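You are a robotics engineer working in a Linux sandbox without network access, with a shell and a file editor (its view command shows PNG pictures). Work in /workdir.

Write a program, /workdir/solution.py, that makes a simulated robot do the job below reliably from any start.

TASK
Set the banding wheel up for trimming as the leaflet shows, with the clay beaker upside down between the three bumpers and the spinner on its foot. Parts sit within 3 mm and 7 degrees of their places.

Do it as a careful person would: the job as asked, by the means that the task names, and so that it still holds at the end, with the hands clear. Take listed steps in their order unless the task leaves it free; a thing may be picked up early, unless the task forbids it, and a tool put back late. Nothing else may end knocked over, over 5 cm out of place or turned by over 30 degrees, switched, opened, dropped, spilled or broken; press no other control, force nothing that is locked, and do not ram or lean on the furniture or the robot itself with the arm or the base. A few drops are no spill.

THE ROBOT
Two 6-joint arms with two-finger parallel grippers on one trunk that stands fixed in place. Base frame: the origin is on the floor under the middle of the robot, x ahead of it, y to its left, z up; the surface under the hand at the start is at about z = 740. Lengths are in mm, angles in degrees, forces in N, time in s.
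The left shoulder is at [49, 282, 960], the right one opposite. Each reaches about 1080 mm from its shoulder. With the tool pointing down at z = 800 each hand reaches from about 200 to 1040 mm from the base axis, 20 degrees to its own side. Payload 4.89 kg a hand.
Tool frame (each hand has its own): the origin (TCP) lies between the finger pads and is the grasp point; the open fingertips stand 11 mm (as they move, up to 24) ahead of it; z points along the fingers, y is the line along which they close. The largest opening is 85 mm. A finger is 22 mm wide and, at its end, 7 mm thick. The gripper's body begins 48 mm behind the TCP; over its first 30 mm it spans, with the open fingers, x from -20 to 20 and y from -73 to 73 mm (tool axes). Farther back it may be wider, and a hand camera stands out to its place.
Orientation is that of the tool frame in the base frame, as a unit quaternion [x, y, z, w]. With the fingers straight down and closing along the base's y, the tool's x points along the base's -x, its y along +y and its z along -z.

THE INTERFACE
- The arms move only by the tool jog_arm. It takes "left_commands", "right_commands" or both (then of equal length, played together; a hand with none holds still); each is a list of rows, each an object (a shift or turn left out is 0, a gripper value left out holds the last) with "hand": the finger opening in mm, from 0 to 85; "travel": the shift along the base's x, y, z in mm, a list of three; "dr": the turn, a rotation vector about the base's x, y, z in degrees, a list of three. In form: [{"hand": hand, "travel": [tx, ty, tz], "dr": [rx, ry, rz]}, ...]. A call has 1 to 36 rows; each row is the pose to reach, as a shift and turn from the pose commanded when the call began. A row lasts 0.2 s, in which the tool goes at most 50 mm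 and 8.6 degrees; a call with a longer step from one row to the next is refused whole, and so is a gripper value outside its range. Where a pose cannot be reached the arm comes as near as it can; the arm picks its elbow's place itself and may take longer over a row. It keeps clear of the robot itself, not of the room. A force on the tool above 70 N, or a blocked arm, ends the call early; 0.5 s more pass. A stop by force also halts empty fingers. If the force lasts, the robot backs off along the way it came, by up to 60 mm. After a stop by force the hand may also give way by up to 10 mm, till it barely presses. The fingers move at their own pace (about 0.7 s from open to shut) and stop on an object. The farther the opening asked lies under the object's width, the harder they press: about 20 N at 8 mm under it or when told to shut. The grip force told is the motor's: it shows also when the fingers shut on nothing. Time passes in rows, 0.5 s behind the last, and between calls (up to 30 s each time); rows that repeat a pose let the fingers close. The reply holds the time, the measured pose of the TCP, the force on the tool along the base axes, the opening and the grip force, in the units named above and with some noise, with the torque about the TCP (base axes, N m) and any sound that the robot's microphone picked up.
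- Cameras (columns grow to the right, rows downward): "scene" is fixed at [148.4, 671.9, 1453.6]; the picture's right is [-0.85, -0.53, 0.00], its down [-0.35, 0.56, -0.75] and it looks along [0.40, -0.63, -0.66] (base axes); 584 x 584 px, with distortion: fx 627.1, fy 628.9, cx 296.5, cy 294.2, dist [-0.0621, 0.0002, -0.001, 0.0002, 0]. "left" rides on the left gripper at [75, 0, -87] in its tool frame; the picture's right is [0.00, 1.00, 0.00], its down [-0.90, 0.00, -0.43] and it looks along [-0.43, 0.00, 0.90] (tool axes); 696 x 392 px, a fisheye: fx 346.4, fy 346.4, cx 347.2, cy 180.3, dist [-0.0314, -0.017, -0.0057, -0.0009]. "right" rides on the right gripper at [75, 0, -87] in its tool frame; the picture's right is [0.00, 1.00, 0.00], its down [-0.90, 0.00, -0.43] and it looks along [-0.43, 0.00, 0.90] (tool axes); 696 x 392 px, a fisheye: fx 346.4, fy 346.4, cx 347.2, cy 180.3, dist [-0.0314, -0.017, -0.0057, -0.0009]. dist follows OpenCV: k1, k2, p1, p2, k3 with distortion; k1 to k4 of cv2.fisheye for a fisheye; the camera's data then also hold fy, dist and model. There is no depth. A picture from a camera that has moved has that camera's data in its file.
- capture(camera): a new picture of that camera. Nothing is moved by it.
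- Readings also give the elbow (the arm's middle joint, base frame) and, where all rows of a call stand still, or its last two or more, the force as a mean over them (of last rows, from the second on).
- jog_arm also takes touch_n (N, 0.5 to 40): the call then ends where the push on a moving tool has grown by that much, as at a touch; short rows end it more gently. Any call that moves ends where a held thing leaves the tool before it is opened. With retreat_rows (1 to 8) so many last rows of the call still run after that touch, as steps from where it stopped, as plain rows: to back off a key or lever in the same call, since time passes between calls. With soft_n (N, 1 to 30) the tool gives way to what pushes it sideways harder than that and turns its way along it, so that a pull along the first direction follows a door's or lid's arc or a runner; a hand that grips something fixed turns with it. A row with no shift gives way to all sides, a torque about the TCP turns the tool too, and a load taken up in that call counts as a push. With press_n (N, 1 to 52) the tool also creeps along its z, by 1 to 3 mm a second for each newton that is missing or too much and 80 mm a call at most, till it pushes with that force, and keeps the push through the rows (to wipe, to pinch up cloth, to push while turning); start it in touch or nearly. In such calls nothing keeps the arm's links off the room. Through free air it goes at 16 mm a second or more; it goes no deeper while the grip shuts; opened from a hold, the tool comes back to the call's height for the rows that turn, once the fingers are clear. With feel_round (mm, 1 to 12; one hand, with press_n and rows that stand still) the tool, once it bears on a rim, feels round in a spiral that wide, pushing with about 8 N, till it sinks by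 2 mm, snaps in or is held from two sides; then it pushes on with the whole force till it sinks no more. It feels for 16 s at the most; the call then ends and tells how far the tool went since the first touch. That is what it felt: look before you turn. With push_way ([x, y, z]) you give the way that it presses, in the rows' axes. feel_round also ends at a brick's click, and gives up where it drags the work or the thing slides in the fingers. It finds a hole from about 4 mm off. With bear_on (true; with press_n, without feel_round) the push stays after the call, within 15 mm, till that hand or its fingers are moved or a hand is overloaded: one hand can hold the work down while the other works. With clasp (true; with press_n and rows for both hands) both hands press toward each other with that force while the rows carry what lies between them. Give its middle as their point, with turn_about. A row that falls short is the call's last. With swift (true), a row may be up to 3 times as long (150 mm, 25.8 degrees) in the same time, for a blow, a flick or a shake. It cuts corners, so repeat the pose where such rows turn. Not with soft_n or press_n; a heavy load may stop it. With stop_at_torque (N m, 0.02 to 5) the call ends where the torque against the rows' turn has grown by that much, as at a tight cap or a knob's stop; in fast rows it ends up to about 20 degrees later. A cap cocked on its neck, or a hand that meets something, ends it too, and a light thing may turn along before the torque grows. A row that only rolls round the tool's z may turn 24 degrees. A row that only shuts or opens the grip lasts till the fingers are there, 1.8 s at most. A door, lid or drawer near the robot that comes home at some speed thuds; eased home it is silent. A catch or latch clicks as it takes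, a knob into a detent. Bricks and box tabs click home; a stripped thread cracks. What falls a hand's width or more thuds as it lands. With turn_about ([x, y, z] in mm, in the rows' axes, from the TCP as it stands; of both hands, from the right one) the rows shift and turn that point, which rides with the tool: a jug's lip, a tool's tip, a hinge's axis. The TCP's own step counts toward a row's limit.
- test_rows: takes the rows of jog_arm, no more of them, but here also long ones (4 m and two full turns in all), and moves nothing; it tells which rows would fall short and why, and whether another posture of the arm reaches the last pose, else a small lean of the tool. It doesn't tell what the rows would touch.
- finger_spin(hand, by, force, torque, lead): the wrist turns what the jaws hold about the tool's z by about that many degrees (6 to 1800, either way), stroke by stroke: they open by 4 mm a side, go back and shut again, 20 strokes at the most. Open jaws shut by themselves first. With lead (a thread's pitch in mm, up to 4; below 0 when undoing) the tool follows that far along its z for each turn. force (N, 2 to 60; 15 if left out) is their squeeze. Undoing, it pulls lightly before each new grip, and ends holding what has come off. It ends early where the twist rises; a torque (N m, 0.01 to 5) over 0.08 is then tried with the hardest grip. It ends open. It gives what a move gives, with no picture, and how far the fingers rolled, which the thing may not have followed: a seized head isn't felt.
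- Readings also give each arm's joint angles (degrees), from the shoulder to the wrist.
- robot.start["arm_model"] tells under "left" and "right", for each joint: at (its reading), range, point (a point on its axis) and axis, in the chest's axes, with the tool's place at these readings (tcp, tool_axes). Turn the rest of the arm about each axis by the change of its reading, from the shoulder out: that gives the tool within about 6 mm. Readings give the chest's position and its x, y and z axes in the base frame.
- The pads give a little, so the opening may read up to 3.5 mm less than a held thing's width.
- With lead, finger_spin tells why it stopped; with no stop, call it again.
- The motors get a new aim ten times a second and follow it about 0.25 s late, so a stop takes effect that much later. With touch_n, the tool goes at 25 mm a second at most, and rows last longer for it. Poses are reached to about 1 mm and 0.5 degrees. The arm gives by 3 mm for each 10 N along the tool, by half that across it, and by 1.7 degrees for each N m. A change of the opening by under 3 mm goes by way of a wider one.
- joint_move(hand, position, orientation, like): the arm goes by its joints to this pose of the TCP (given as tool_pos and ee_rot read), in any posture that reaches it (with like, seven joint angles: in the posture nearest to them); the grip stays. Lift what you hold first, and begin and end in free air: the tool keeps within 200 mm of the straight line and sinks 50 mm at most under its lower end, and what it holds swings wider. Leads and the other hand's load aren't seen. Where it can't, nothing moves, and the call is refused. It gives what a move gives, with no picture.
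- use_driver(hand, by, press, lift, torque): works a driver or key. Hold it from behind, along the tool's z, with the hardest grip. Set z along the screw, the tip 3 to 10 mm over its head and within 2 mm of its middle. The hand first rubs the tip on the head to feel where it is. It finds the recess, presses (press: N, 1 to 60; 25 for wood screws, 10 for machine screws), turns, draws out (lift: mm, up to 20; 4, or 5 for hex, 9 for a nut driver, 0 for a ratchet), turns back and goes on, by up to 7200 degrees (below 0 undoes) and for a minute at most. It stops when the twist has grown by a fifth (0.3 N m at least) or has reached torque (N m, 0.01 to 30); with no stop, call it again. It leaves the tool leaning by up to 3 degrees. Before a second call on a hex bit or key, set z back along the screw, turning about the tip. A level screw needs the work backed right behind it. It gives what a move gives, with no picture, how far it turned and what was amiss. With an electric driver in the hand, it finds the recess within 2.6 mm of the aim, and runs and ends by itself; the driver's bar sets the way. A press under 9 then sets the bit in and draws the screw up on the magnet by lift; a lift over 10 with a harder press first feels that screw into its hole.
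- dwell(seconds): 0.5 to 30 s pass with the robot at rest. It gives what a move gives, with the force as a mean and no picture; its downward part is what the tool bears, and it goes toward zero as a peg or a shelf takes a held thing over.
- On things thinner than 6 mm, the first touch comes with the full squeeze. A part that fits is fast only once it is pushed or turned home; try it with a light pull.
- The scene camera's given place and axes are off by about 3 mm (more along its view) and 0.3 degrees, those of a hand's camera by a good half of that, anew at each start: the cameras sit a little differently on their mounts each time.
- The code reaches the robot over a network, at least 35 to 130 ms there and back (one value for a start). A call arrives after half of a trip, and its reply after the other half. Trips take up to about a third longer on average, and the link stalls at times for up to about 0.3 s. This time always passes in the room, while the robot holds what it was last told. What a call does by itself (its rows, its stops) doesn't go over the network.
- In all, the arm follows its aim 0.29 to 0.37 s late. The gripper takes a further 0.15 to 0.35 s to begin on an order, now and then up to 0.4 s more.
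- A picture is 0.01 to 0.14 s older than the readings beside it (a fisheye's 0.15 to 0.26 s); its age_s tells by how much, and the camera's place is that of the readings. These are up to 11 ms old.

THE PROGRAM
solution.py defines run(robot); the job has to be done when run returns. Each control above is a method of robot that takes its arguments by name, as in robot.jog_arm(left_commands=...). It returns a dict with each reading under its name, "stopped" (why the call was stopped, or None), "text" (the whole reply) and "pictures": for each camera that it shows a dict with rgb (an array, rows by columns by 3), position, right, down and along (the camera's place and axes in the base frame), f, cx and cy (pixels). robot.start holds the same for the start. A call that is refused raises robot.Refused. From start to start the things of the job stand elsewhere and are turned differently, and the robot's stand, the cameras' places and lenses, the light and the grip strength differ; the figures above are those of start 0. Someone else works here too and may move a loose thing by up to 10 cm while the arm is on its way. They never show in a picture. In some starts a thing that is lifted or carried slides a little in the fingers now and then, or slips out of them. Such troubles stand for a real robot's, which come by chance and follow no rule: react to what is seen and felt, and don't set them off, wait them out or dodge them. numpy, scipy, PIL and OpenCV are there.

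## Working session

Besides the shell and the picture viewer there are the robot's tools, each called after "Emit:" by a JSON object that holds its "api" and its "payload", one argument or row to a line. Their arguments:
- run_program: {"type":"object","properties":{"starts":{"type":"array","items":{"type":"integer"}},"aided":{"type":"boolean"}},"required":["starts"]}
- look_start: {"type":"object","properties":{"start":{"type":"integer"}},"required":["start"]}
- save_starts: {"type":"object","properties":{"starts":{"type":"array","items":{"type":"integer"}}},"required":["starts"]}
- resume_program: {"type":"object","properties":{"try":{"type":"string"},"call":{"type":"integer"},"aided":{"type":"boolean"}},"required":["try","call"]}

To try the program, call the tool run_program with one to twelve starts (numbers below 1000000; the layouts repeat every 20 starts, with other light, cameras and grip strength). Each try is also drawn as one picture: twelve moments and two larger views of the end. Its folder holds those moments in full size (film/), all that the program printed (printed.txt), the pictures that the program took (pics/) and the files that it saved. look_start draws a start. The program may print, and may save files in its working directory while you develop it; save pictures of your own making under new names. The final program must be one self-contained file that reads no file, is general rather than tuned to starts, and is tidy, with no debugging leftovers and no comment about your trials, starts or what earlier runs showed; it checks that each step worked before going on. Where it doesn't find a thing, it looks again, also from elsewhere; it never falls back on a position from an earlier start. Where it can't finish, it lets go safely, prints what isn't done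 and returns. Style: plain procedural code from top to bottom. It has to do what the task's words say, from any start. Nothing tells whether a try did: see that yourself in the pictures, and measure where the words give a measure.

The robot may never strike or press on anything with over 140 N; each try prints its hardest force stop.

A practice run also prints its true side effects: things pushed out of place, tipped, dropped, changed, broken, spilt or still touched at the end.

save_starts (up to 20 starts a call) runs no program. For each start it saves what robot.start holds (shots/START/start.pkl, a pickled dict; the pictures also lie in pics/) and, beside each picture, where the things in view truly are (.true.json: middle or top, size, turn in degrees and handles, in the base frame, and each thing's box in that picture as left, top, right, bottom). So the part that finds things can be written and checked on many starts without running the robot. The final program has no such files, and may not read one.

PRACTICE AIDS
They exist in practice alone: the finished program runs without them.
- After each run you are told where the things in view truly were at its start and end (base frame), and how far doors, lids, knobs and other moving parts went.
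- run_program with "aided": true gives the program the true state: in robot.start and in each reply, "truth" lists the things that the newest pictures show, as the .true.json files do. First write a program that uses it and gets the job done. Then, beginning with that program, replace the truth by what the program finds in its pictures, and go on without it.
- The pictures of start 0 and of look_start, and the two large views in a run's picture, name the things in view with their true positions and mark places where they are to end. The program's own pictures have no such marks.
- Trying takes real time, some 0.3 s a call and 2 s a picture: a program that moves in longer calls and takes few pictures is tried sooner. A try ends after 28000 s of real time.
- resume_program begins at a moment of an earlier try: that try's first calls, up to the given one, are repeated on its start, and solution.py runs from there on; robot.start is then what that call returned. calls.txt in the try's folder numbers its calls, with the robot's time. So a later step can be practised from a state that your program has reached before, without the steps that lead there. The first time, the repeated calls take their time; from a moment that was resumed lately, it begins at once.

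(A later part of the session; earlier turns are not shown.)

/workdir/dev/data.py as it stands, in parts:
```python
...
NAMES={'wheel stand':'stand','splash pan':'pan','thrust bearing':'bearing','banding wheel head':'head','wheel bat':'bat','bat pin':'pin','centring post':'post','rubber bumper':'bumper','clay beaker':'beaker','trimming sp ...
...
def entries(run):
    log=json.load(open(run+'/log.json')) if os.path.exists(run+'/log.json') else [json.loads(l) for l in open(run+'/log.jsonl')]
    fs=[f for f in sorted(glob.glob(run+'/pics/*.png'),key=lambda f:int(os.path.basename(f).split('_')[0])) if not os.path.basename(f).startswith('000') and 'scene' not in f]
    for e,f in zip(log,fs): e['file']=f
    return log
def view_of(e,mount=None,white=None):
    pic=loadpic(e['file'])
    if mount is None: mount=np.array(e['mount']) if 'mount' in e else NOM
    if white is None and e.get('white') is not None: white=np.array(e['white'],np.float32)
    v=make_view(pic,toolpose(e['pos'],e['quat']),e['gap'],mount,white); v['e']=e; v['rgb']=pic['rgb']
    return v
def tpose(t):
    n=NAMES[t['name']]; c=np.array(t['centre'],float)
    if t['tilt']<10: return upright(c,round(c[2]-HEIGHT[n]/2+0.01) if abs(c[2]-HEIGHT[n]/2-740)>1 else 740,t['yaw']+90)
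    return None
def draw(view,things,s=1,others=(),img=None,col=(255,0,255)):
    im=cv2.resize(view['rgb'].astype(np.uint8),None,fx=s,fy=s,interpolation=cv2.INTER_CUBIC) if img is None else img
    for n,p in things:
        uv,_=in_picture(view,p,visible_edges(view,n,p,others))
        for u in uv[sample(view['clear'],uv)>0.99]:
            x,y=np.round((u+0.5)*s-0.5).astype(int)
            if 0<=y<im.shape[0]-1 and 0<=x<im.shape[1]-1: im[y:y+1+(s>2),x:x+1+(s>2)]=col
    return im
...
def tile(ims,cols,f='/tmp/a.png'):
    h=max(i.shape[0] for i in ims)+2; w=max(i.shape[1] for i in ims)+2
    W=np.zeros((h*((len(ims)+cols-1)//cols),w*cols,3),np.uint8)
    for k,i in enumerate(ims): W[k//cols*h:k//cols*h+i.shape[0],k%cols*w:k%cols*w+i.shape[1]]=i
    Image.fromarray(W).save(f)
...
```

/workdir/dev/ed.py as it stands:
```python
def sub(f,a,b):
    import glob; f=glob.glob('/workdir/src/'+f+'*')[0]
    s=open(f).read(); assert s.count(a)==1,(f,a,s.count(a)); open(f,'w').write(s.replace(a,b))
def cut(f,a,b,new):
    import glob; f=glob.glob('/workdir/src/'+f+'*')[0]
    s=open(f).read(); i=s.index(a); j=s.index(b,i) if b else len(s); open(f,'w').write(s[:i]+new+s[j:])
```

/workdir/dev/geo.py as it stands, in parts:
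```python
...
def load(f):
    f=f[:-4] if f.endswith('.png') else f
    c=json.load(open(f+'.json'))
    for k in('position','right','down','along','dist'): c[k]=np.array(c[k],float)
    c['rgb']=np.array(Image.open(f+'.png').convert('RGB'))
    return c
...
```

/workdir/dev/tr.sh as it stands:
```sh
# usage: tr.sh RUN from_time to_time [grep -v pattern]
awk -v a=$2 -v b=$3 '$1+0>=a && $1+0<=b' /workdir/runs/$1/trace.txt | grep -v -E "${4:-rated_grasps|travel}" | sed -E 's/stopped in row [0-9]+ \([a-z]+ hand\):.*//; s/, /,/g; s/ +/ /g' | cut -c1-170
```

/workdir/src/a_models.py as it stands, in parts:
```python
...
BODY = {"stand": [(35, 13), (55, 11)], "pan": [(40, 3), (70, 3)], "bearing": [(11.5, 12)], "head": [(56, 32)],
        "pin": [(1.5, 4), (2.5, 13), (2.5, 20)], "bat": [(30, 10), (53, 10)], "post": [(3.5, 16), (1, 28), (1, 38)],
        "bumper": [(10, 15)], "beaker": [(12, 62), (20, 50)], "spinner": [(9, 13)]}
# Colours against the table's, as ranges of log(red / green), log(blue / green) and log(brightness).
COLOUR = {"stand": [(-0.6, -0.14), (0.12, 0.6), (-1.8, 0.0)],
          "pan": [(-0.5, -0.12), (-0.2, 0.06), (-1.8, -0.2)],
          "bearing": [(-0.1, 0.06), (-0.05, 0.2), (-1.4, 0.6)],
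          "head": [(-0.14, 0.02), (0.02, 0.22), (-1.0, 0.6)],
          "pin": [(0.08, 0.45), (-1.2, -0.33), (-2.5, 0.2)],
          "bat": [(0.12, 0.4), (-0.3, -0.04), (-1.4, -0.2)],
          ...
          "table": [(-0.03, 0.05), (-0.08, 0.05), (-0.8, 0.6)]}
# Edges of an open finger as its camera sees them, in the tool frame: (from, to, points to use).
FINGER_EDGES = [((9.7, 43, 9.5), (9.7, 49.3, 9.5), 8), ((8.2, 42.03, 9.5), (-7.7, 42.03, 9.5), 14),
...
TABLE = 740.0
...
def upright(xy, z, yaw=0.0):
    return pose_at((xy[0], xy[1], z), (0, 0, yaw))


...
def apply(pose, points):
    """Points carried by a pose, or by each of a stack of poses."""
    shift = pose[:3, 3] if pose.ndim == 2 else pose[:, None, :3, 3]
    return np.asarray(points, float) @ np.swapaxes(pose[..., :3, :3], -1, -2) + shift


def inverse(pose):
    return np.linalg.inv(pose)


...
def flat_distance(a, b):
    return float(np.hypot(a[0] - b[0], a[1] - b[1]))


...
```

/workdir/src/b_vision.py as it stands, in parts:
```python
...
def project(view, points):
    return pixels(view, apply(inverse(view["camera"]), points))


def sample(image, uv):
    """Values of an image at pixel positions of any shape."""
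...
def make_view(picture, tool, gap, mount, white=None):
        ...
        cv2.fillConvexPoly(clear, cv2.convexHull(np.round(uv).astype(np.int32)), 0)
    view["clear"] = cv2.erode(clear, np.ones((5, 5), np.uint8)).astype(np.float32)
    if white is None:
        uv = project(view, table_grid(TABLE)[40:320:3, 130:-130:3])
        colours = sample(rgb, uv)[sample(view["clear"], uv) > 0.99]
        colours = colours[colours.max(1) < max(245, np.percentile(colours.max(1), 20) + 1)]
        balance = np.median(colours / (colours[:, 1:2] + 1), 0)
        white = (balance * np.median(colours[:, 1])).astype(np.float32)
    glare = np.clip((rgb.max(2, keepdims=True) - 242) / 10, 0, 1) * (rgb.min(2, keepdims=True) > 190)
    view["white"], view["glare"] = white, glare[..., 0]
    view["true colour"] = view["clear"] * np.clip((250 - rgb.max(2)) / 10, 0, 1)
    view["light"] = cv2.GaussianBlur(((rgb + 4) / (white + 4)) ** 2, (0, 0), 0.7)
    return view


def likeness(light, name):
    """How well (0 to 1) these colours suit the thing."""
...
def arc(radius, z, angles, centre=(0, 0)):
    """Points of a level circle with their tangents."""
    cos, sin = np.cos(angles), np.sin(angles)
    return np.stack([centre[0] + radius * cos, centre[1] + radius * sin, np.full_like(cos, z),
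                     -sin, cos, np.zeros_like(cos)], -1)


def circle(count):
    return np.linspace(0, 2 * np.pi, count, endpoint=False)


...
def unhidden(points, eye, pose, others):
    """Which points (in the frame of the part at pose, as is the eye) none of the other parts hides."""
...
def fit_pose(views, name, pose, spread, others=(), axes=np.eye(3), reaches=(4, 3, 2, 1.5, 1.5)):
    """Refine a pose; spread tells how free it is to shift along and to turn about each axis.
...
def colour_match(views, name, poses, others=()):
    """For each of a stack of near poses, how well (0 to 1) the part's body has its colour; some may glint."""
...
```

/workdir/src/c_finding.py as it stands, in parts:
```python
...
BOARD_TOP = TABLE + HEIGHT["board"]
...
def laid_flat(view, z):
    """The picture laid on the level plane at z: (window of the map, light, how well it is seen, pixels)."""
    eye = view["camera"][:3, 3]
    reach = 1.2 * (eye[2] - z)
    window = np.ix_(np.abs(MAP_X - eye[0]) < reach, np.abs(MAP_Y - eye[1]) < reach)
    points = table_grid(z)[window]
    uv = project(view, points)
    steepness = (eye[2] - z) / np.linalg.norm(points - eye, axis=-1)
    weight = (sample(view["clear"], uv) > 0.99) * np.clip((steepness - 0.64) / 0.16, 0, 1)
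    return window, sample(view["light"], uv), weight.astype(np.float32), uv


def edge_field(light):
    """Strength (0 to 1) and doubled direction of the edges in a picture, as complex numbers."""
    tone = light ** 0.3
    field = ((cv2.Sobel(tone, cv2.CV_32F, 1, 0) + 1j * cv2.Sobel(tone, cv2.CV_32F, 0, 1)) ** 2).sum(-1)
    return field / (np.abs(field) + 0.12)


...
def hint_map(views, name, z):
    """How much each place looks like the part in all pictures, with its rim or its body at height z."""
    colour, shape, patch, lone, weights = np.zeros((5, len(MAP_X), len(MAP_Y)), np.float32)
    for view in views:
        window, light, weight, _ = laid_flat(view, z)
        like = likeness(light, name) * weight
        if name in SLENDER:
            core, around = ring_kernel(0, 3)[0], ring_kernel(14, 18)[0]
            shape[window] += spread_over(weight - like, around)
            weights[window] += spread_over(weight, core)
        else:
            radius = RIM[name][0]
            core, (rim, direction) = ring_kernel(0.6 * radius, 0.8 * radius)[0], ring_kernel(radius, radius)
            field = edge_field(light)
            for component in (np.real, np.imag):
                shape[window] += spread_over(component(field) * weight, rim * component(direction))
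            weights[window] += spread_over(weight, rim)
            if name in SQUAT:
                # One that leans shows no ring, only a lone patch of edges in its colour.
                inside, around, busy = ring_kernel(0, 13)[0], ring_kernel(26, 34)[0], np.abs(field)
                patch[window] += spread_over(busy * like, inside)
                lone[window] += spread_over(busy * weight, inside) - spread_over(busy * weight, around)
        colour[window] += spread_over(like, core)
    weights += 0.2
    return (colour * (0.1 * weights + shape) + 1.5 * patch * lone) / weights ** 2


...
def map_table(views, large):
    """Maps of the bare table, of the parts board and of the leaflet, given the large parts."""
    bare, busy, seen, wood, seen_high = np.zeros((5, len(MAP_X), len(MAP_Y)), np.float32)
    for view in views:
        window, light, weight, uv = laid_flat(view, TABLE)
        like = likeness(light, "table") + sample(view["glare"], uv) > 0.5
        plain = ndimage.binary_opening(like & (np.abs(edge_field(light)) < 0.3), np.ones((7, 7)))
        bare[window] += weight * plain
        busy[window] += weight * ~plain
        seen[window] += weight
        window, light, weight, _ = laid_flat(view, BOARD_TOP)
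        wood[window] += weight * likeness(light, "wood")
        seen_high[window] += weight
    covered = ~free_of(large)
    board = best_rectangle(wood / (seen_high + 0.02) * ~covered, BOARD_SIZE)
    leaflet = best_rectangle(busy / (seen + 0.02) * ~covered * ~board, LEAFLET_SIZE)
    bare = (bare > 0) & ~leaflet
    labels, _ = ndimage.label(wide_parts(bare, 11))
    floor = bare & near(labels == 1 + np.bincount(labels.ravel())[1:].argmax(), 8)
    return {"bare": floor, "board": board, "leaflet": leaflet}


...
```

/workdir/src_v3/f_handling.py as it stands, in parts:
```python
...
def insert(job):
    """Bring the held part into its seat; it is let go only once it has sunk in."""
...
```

```bash
cd /workdir; grep -E "=====|!!|False|take_down" runs/026_start23/trace.txt | grep -v -E "move:|rated" | sed -E 's/ +/ /g; s/, /,/g' | cut -c1-130 | sed -n '18,50p'; echo; grep -E "spot|beaker@" runs/026_start166/trace.txt | sed -E 's/ +/ /g; s/, /,/g' | cut -c1-130 | head -8; echo; for t in $(grep '!!' runs/026_start172/trace.txt | awk '{print int($1)}'); do bash dev/tr.sh 026_start172 $((t-22)) $((t+20)); echo; done
```

```text
 671.8 spot: #107 False bat@[572.1,-35.4,839.0] t0 s0.00 ERR[0.1,0.6,0.0] T0 dyaw-0.0
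 713.1 spot: #110 False bat@[572.1,-35.4,839.0] t0 s0.00 ERR[0.1,0.6,0.0] T0 dyaw-0.0
 832.2 relocate ======== spinner cpu 277
 870.6 relocate ======== beaker cpu 278
 903.5 relocate ======== bumper cpu 279
 937.4 relocate ======== bumper cpu 281
 969.7 relocate ======== bumper cpu 282
1001.8 relocate ======== post cpu 283
1033.5 relocate ======== post cpu 284
1068.1 relocate ======== post cpu 285
1101.1 fit_part ======== bat cpu 289
1134.9 fit_part ======== post cpu 292
1174.8 fit_part ======== post cpu 294
1213.9 fit_part ======== post cpu 297
1252.5 fit_part ======== bumper cpu 300
1299.8 fit_part ======== bumper cpu 304
1339.6 fit_part ======== bumper cpu 307
1390.3 fit_part ======== beaker cpu 310
1430.0 fit_part ======== spinner cpu 312
1473.2 confirm: #218 False bat@[572.4,-34.0,839.0] t0 s0.51 ERR[-0.6,-0.0,0.0] T0 dyaw0.1
1473.2 confirm: #218 False bat@[573.6,-34.7,839.0] t0 s0.00 ERR[0.6,-0.7,0.0] T0 dyaw0.1
1490.5 spot: #221 False bat@[572.4,-34.0,839.0] t0 s0.00 ERR[-0.6,-0.0,0.0] T0 dyaw0.1
1532.2 spot: #224 False bat@[572.4,-34.0,839.0] t0 s0.00 ERR[-0.6,-0.0,0.0] T0 dyaw0.1
1645.9 spot: #238 False bat@[572.3,-33.5,839.0] t0 s0.00 ERR[-0.7,0.5,0.0] T0 dyaw0.1
1645.9 spot: #238 False bat@[572.3,-33.5,839.0] t0 s0.00 ERR[-0.7,0.5,0.0] T0 dyaw0.1
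1722.0 spot: #250 False bat@[572.3,-33.5,839.0] t0 s0.00 ERR[-0.7,0.5,0.0] T0 dyaw0.1
1722.0 take_down 
1722.0 relocate ======== spinner cpu 619
1785.1 relocate ======== beaker cpu 620
1820.0 relocate ======== bumper cpu 622
1853.0 relocate ======== bumper cpu 623
1881.9 relocate ======== bumper cpu 624
1913.5 relocate ======== post cpu 625

 32.9 inspect beaker@[855.1,64.2,768.0] t90 s0.39 ERR[395.1,-236.8,-5.0] T0
 72.1 spot: #13 False beaker@[855.1,64.2,768.0] t90 s0.00 ERR[395.1,-236.8,-5.0] T0
 72.1 inspect: beaker@[855.1,64.2,768.0] t90 s0.00 ERR[395.1,-236.8,-5.0] T0
 beaker@[855.1,64.2,768.0] t90 s0.00 ERR[395.1,-236.8,-5.0] T0
 81.9 search beaker@[855.1,64.2,768.0] t90 s0.00 ERR[395.1,-236.8,-5.0] T0
 93.5 spot: #18 False beaker@[855.1,64.2,768.0] t90 s0.00 ERR[395.1,-236.8,-5.0] T0
 117.4 spot: #21 False beaker@[855.1,64.2,768.0] t90 s0.00 ERR[395.1,-236.8,-5.0] T0
 178.9 spot: #33 False beaker@[855.1,64.2,768.0] t90 s0.00 ERR[395.1,-236.8,-5.0] T0

 256.0 track: #45 pin@[462.3,-85.9,862.1] t0 s0.35 ERR[5.3,4.1,-8.9] T2 in hand [-0.31,0.32,45.78] axis [-0.1,0.1] gap 12.0
 256.0 confirm: #45 True head@[506.5,-130.7,818.0] t0 s0.85 ERR[0.5,-0.7,0.0] T0 dyaw-0.4
 258.1 move: touch=8 -> False at [462.5,-86.5,883.5] foot [462.79,-86.02,837.72] F[0.0,-0.4,-0.6] gap 12.0 
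 259.5 align: [-0.34,-0.34,-0.22] aim [462.35,-85.76,837.0]
 261.8 move: touch=4 -> True at [462.2,-85.6,868.5] foot [462.49,-85.12,822.72] F[0.0,-0.1,0.9] gap 12.0 
 261.8 let_go 
 266.3 confirm: #46 False pin@[462.4,-85.8,837.5] t0 s0.35 ERR[4.4,3.2,-8.5] T0
 275.8 confirm: #48 False pin@[462.4,-85.8,837.5] t0 s0.35 ERR[4.4,3.2,-8.5] T0
 275.8 !! fit_part RuntimeError('the pin does not show in its seat')
 275.8 recover 
 277.8 review 
 285.7 confirm: #50 True pan@[505.9,-131.3,788.3] t0 s0.88 ERR[-0.1,-0.3,0.3] T0
 285.7 confirm: #50 True head@[506.9,-131.1,818.0] t0 s0.93 ERR[-0.1,-0.1,0.0] T0 dyaw-0.5
 285.7 confirm: #50 True pin@[567.8,-115.3,837.5] t0 s0.87 ERR[-0.2,-0.3,0.5] T0
 285.7 confirm: #50 True pin@[490.1,-191.9,837.5] t0 s0.89 ERR[0.1,0.1,0.5] T0
 285.7 confirm: #50 True pin@[458.8,-89.1,837.5] t0 s0.46 ERR[0.8,-0.1,-8.5] T0
 285.7 search pin@[462.4,-85.8,837.5] t0 s0.00 ERR[4.4,3.2,-8.5] T0

 373.0 move: touch=8 -> False at [495.1,-85.0,873.3] foot [507.29,-131.4,852.66] F[-0.4,0.4,-0.8] gap 60.5 
 373.0 align: [-0.39,0.14,0.34] aim [506.9,-131.26,853.0]
 375.7 move: touch=4 -> True at [494.6,-85.3,854.2] foot [506.75,-131.8,833.77] F[0.2,-0.6,-0.1] gap 60.5 
 375.7 let_go 
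 380.4 confirm: #67 True bat@[506.6,-131.8,839.0] t0 s0.89 ERR[-0.4,0.2,0.0] T0 dyaw-0.4
 380.4 fit_part ======== post cpu 62
 380.4 pick post@[643.7,-99.8,761.5] t0 s0.82 ERR[-0.3,-0.8,0.5] T0
 387.4 confirm: #68 True post@[644.1,-99.1,761.5] t0 s0.54 ERR[0.1,-0.1,0.5] T0
 390.8 move: touch=6 -> False at [645.9,-99.7,779.4] foot F[0.2,-0.1,0.1] gap 32.1 
 390.8 confirm: #69 True post@[643.8,-99.1,761.5] t0 s0.52 ERR[-0.2,-0.1,0.5] T0
 392.3 align: [-0.0,-0.56,-0.46] aim [639.11,-100.38,759.97]
 395.6 track: #70 post@[643.0,-98.8,795.1] t11 s0.71 ERR[-1.0,-0.8,10.1] T0 in hand [-11.13,-0.23,26.34] axis [29.3,0.5] gap 13.6
 395.6 pick: post@[643.0,-98.8,795.1] t11 s0.71 ERR[-1.0,-0.8,10.1] T0
 395.6 insert 
 395.6 !! insert RuntimeError('there is no room to seat the post in this grip')
 395.6 recover 
 398.5 set_down 
 406.1 track: #71 post@[518.9,39.6,776.0] t11 s0.76 ERR[-0.1,0.6,0.0] T11 in hand [-12.16,-0.23,37.34] axis [19.7,0.4] gap 13.6
 410.5 move: touch=2.5 -> True at [521.1,39.9,779.1] foot [519.85,39.37,739.85] F[0.1,0.0,1.3] gap 13.6 
 410.5 let_go 
```

```bash
cd /workdir/dev && python3 - <<'E'
from data import *
ims=[]
L=entries('/workdir/runs/026_start23')
for n in (217,218):
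    v=view_of(L[n]); P=L[n]['parts']; th=[(p[0],np.array(p[1])) for p in P]; b=[t for t in th if t[0]=='bat'][0]; oth=[t for t in th if t[0]!='bat']
    print('bat cm',colour_match([v],'bat',b[1][None],oth),fit_pose([v],'bat',b[1],(3,3,0,0,0,8),oth)[1],v['white'])
    body=np.vstack([arc(r_, z, circle(12))[:, :3] for r_, z in BODY['bat']]); uv=project(v,apply(b[1],body))
    l=np.log(sample(v['light'],uv)+1e-4).astype(float)/2; print(np.c_[l[:,0]-l[:,1],l[:,2]-l[:,1],l.mean(1)][12:].round(2).tolist())
    ims.append(draw(v,[b],1,oth)[::-1,::-1])
L=entries('/workdir/runs/026_start166')
for n in (10,11):
    v=view_of(L[n],np.array(L[14]['mount']) if L[14]['hand']=='left' else None); ims.append(v['rgb'][::-1,::-1]); p=upright((460,301),740)
    body=np.vstack([arc(r_, z, circle(12))[:, :3] for r_, z in BODY['beaker']]); uv=project(v,apply(p,body))
    l=np.log(sample(v['light'],uv)+1e-4).astype(float)/2; print(v['white'],colour_match([v],'beaker',p[None]),np.c_[l[:,0]-l[:,1],l[:,2]-l[:,1],l.mean(1)][::3].round(2).tolist())
tile(ims,2)
E
```

```text
bat cm [0.46] 0.29898079289540613 [158.87 149.46 122.53]
[[0.17, -0.01, -0.66], [0.5, -0.03, -0.51], [0.79, -0.0, -0.45], [0.15, -0.0, -0.37], [0.11, 0.05, -0.51], [0.14, 0.02, -0.37], [0.75, 0.02, -0.49], [0.18, 0.01, -0.59], [0.15, 0.01, -0.63], [0.02, 0.07, -0.12], [0.27, -0.61, -0.29], [0.28, -0.63, -0.33]]
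bat cm [0.38] 0.19358795740366763 [158.87 149.46 122.53]
[[0.02, 0.05, -0.4], [0.24, -0.45, -0.36], [0.26, -0.53, -0.4], [0.14, 0.01, -0.4], [0.15, 0.01, -0.65], [0.13, 0.02, -0.48], [0.67, 0.02, -0.41], [0.12, 0.02, -0.45], [0.15, 0.01, -0.48], [0.11, 0.03, -0.63], [0.61, 0.08, -0.78], [0.64, 0.01, -0.65]]
[195.33 168.32 130.09] [1.] [[0.0, 0.0, -4.61], [0.0, 0.0, -4.61], [0.0, 0.0, -4.61], [0.0, 0.0, -4.61], [0.0, 0.0, -4.61], [0.0, 0.0, -4.61], [0.0, 0.0, -4.61], [0.0, 0.0, -4.61]]
[190.31 162.8  125.32] [1.] [[-0.12, 0.12, 0.4], [-0.12, 0.12, 0.41], [-0.15, 0.15, 0.44], [-0.15, 0.15, 0.44], [-0.09, 0.11, 0.38], [-0.15, 0.2, 0.46], [0.01, 0.02, 0.06], [-0.15, 0.19, 0.45]]
```

View /tmp/a.png

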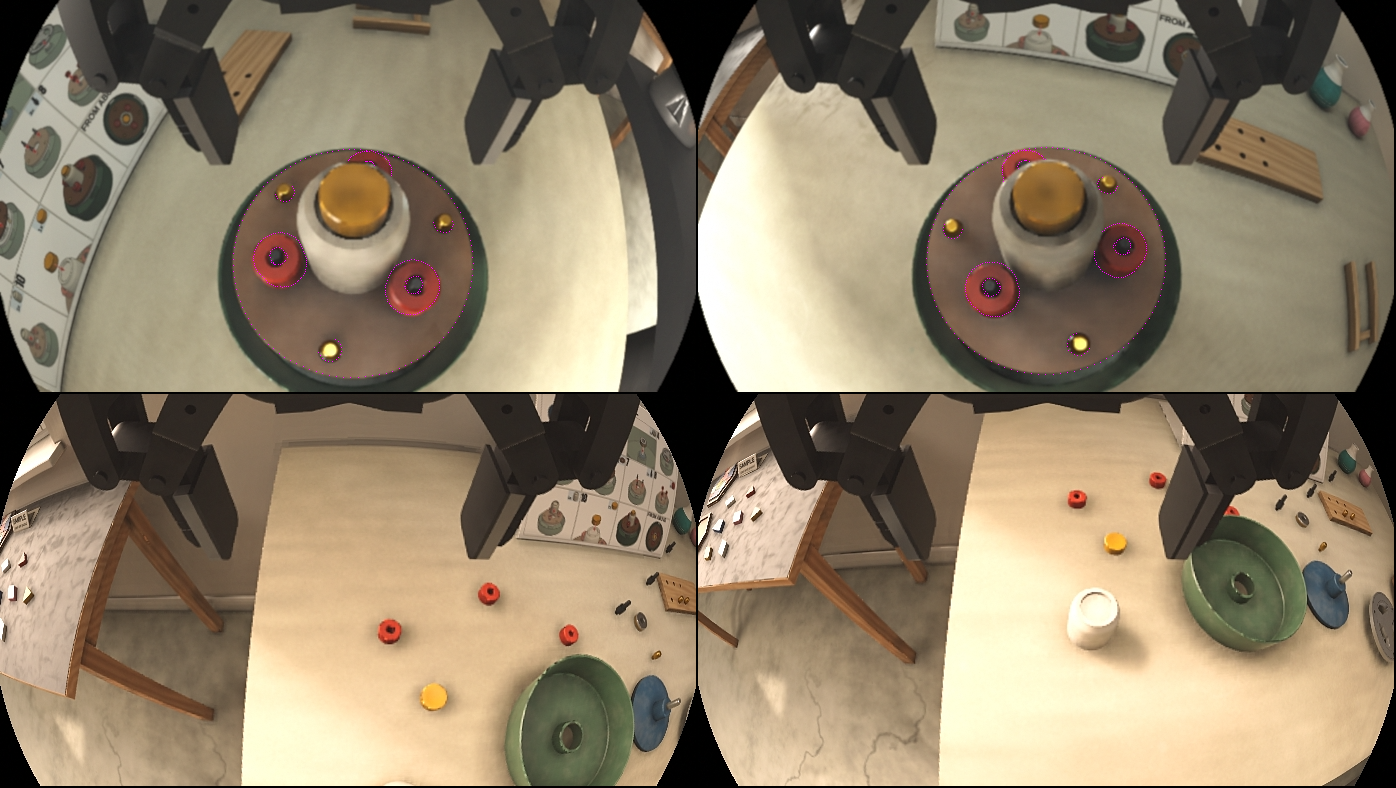

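```bash
cd /workdir
python3 - <<'E'
import sys; sys.path.insert(0,'dev')
from ed import *
sub('b','''    glare = np.clip((rgb.max(2, keepdims=True) - 242) / 10, 0, 1) * (rgb.min(2, keepdims=True) > 190)
    view["white"], view["glare"] = white, glare[..., 0]
    view["true colour"] = view["clear"] * np.clip((250 - rgb.max(2)) / 10, 0, 1)
    view["light"] = cv2.GaussianBlur(((rgb + 4) / (white + 4)) ** 2, (0, 0), 0.7)
''','''    # A channel that is blown out is taken to be as bright as the brightest one.
    blown, tone = np.clip((rgb - 240) / 12, 0, 1), (rgb + 4) / (white + 4)
    tone += blown * (tone.max(2, keepdims=True) - tone)
    view["white"], view["true colour"] = white, view["clear"] * (1 - blown.max(2))
    view["light"] = cv2.GaussianBlur(tone ** 2, (0, 0), 0.7)
''')
sub('c','''        like = likeness(light, "table") + sample(view["glare"], uv) > 0.5
        plain = ndimage.binary_opening(like & (np.abs(edge_field(light)) < 0.3), np.ones((7, 7)))
''','''        plain = (likeness(light, "table") > 0.5) & (np.abs(edge_field(light)) < 0.3)
        plain = ndimage.binary_opening(plain, np.ones((7, 7)))
''')
sub('c','window, light, weight, uv = laid_flat(view, TABLE)','window, light, weight = laid_flat(view, TABLE)')
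sub('c','window, light, weight, _ = laid_flat(view, BOARD_TOP)','window, light, weight = laid_flat(view, BOARD_TOP)')
sub('c','window, light, weight, _ = laid_flat(view, z)','window, light, weight = laid_flat(view, z)')
sub('c','weight.astype(np.float32), uv','weight.astype(np.float32)')
sub('c','how well it is seen, pixels)','how well it is seen)')
E
cd dev; cat > tints.py <<'E'
from data import *
cv2.setNumThreads(1)
k=int(sys.argv[1]); R=[]; rng=np.random.default_rng(0)
for r in sorted(sum([glob.glob('/workdir/runs/%s_*'%p) for p in ('020','021','026')],[]))[k::2]:
    L=[e for e in entries(r) if 'file' in e][:130]
    M={e['hand']:np.array(e['mount']) for e in L if 'mount' in e}
    for i,e in enumerate(L):
        if not e['truth'] or (i>=12 and i%2 and i<len(L)-2): continue
        v=view_of(dict(e,white=None) if e['tag']=='survey' else e,M.get(e['hand']))
        T=[(NAMES[t['name']],tpose(t),t) for t in e['truth'] if t['name'] in NAMES and t['tilt']<3]
        if 'held' in e: hp=v['tool']@np.array(e['heldpose'])
        for n,p,t in T:
            eye=v['camera'][:3,3]; d=eye-p[:3,3]
            if d[2]/np.linalg.norm(d)<0.66: continue
            if n in('stand','bearing','head','pin') and any(m in('pan','head','bat')[{'stand':0,'bearing':1,'head':2,'pin':2}[n]:] and flat_distance(q[:3,3],p[:3,3])<70 and q[2,3]>p[2,3] for m,q,_ in T): continue
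            body=np.vstack([arc(r_, z, circle(12))[:, :3] for r_, z in BODY[n]])
            oth=[(m,q) for m,q,_ in T if q is not p and flat_distance(q[:3,3],p[:3,3])<200]
            body=body[unhidden(body,apply(inverse(p),eye),p,oth)]
            uv=project(v,apply(p,body)); uv=uv[sample(v['clear'],uv)>0.99]
            if len(uv)<6: continue
            l=np.log(sample(v['light'],uv)+1e-4).astype(float)/2
            R.append((r[-12:],i,n,e['tag'],np.c_[l[:,0]-l[:,1],l[:,2]-l[:,1],l.mean(1)],sample(v['true colour'],uv)))
pickle.dump(R,open('/tmp/tints%d.pkl'%k,'wb'))
E
export OMP_NUM_THREADS=1; time (python3 tints.py 0 & python3 tints.py 1; wait); cat > t.py <<'E'
from data import *
R=pickle.load(open('/tmp/tints0.pkl','rb'))+pickle.load(open('/tmp/tints1.pkl','rb'))
for n in BODY:
    X=[r for r in R if r[2]==n]; m=np.array([np.median(r[4],0) for r in X])
    cm=[]
    for r in X:
        mis=sum(((r[4][:,j]-np.clip(r[4][:,j],*COLOUR[n][j]))/s)**2 for j,s in enumerate((0.04,0.06,0.2))); cm.append(min(1,1.3*(1+(r[5]*np.exp(-mis)).sum())/(1+r[5].sum())))
    print(n,len(X),'cm p1/3/10',np.percentile(cm,[1,3,10]))
    for j in range(3): print('     ',COLOUR[n][j],np.percentile(m[:,j],[0.3,2,50,98,99.7]))
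E
python3 t.py
```

```text
stand 448 cm p1/3/10 [1. 1. 1.]
      (-0.6, -0.14) [-0.34 -0.32 -0.27 -0.19 -0.17]
      (0.12, 0.6) [0.22 0.24 0.3  0.35 0.36]
      (-1.8, 0.0) [-0.88 -0.81 -0.48 -0.11  0.02]
pan 498 cm p1/3/10 [0.75 0.88 1.  ]
      (-0.5, -0.12) [-0.25 -0.24 -0.19 -0.13 -0.07]
      (-0.2, 0.06) [-0.11 -0.09 -0.03  0.03  0.06]
      (-1.8, -0.2) [-1.32 -1.03 -0.49 -0.11 -0.04]
bearing 413 cm p1/3/10 [1. 1. 1.]
      (-0.1, 0.06) [-0.2  -0.07 -0.    0.02  0.03]
      (-0.05, 0.2) [-0.02  0.    0.07  0.17  0.2 ]
      (-1.4, 0.6) [-1.2  -0.98 -0.28  0.51  0.62]
head 529 cm p1/3/10 [0.61 1.   1.  ]
      (-0.14, 0.02) [-0.3  -0.06 -0.03  0.    0.01]
      (0.02, 0.22) [-0.09  0.    0.11  0.16  0.17]
      (-1.0, 0.6) [-0.96 -0.59 -0.02  0.5   0.65]
pin 1844 cm p1/3/10 [0.3  0.59 0.95]
      (0.08, 0.45) [-0.1   0.05  0.27  0.37  0.43]
      (-1.2, -0.33) [-0.92 -0.86 -0.63 -0.18  0.  ]
      (-2.5, 0.2) [-1.59 -1.43 -0.8   0.06  0.33]
bat 612 cm p1/3/10 [0.65 0.8  1.  ]
      (0.12, 0.4) [0.12 0.14 0.21 0.25 0.26]
      (-0.3, -0.04) [-0.19 -0.17 -0.1   0.    0.03]
      (-1.4, -0.2) [-1.04 -0.97 -0.6  -0.2  -0.05]
post 2297 cm p1/3/10 [0.46 0.7  0.9 ]
      (-0.12, 0.08) [-0.13 -0.06 -0.02  0.08  0.18]
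      (-0.08, 0.25) [-0.06 -0.    0.09  0.16  0.18]
      (-3.0, -0.75) [-1.92 -1.77 -1.29 -0.67 -0.22]
bumper 1754 cm p1/3/10 [0.73 1.   1.  ]
      (0.4, 1.4) [0.23 0.44 0.81 0.94 0.96]
      (-0.3, 0.1) [-0.19 -0.16 -0.08  0.08  0.11]
      (-1.8, 0.0) [-1.61 -1.47 -0.56 -0.17 -0.04]
beaker 392 cm p1/3/10 [0.71 1.   1.  ]
      (-0.04, 0.04) [-0.03 -0.02  0.    0.05  0.1 ]
      (-0.04, 0.12) [-0.04 -0.    0.05  0.11  0.12]
      (-0.9, 0.5) [-0.8  -0.67  0.1   0.71  0.83]
spinner 478 cm p1/3/10 [0.54 0.96 1.  ]
      (0.03, 0.4) [0.   0.01 0.2  0.31 0.34]
      (-1.4, -0.3) [-1.15 -1.1  -0.8  -0.11 -0.02]
      (-1.6, 0.3) [-1.37 -1.23 -0.24  0.32  0.49]
real	1m14.094s
user	2m14.179s
sys	0m2.217s
```

```bash
cd /workdir && python3 - <<'E'
import sys; sys.path.insert(0,'dev')
from ed import *
cut('a','COLOUR = {"stand"','# Edges of an open finger','''COLOUR = {"stand": [(-0.6, -0.14), (0.12, 0.6), (-1.8, 0.1)],
          "pan": [(-0.5, -0.1), (-0.2, 0.07), (-1.8, 0.0)],
          "bearing": [(-0.1, 0.06), (-0.05, 0.2), (-1.4, 0.8)],
          "head": [(-0.14, 0.02), (0.0, 0.22), (-1.0, 1.0)],
          "pin": [(0.06, 0.45), (-1.2, -0.3), (-2.5, 0.4)],
          "bat": [(0.11, 0.4), (-0.3, 0.04), (-1.4, -0.05)],
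          "post": [(-0.12, 0.08), (-0.08, 0.25), (-3.0, -0.7)],
          "bumper": [(0.4, 1.4), (-0.3, 0.12), (-1.8, 0.05)],
          "beaker": [(-0.04, 0.06), (-0.04, 0.14), (-0.9, 1.0)],
          "spinner": [(0.0, 0.4), (-1.4, -0.28), (-1.6, 0.6)],
          "wood": [(0.09, 0.35), (-0.4, -0.1), (-1.3, 0.2)],
          "table": [(-0.03, 0.05), (-0.08, 0.05), (-0.8, 1.0)]}
''')
E
sed -n '/^COLOUR/,/^FINGER/p' src/a_models.py | tail -4; bash dev/tr.sh 026_start172 232 256 | grep -E "track|confirm"; cd dev; S=3 H=70 C=4 python3 show.py 026_start172 43:pin 44:pin 45:pin 46:pin 68:post 69:post 70:post 71:post
```

```text
          "wood": [(0.09, 0.35), (-0.4, -0.1), (-1.3, 0.2)],
          "table": [(-0.03, 0.05), (-0.08, 0.05), (-0.8, 1.0)]}
# Edges of an open finger as its camera sees them, in the tool frame: (from, to, points to use).
FINGER_EDGES = [((9.7, 43, 9.5), (9.7, 49.3, 9.5), 8), ((8.2, 42.03, 9.5), (-7.7, 42.03, 9.5), 14),
 234.3 confirm: #40 True pin@[567.3,-114.8,837.5] t0 s0.85 ERR[0.3,0.2,0.5] T0
 242.5 confirm: #41 True pin@[713.2,-320.9,758.5] t0 s0.48 ERR[6.2,0.1,0.5] T0
 244.1 confirm: #42 True pin@[711.1,-320.8,758.5] t0 s0.42 ERR[4.1,0.2,0.5] T0
 246.7 confirm: #43 True pin@[713.0,-320.8,758.5] t0 s0.36 ERR[6.0,0.2,0.5] T0
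 251.8 track: #44 pin@[713.3,-319.8,773.3] t0 s0.37 ERR[6.3,0.2,-8.7] T2 in hand [-0.32,0.19,45.78] axis [0.1,0.1] gap 12.0
 256.0 track: #45 pin@[462.3,-85.9,862.1] t0 s0.35 ERR[5.3,4.1,-8.9] T2 in hand [-0.31,0.32,45.78] axis [-0.1,0.1] gap 12.0
 256.0 confirm: #45 True head@[506.5,-130.7,818.0] t0 s0.85 ERR[0.5,-0.7,0.0] T0 dyaw-0.4
```

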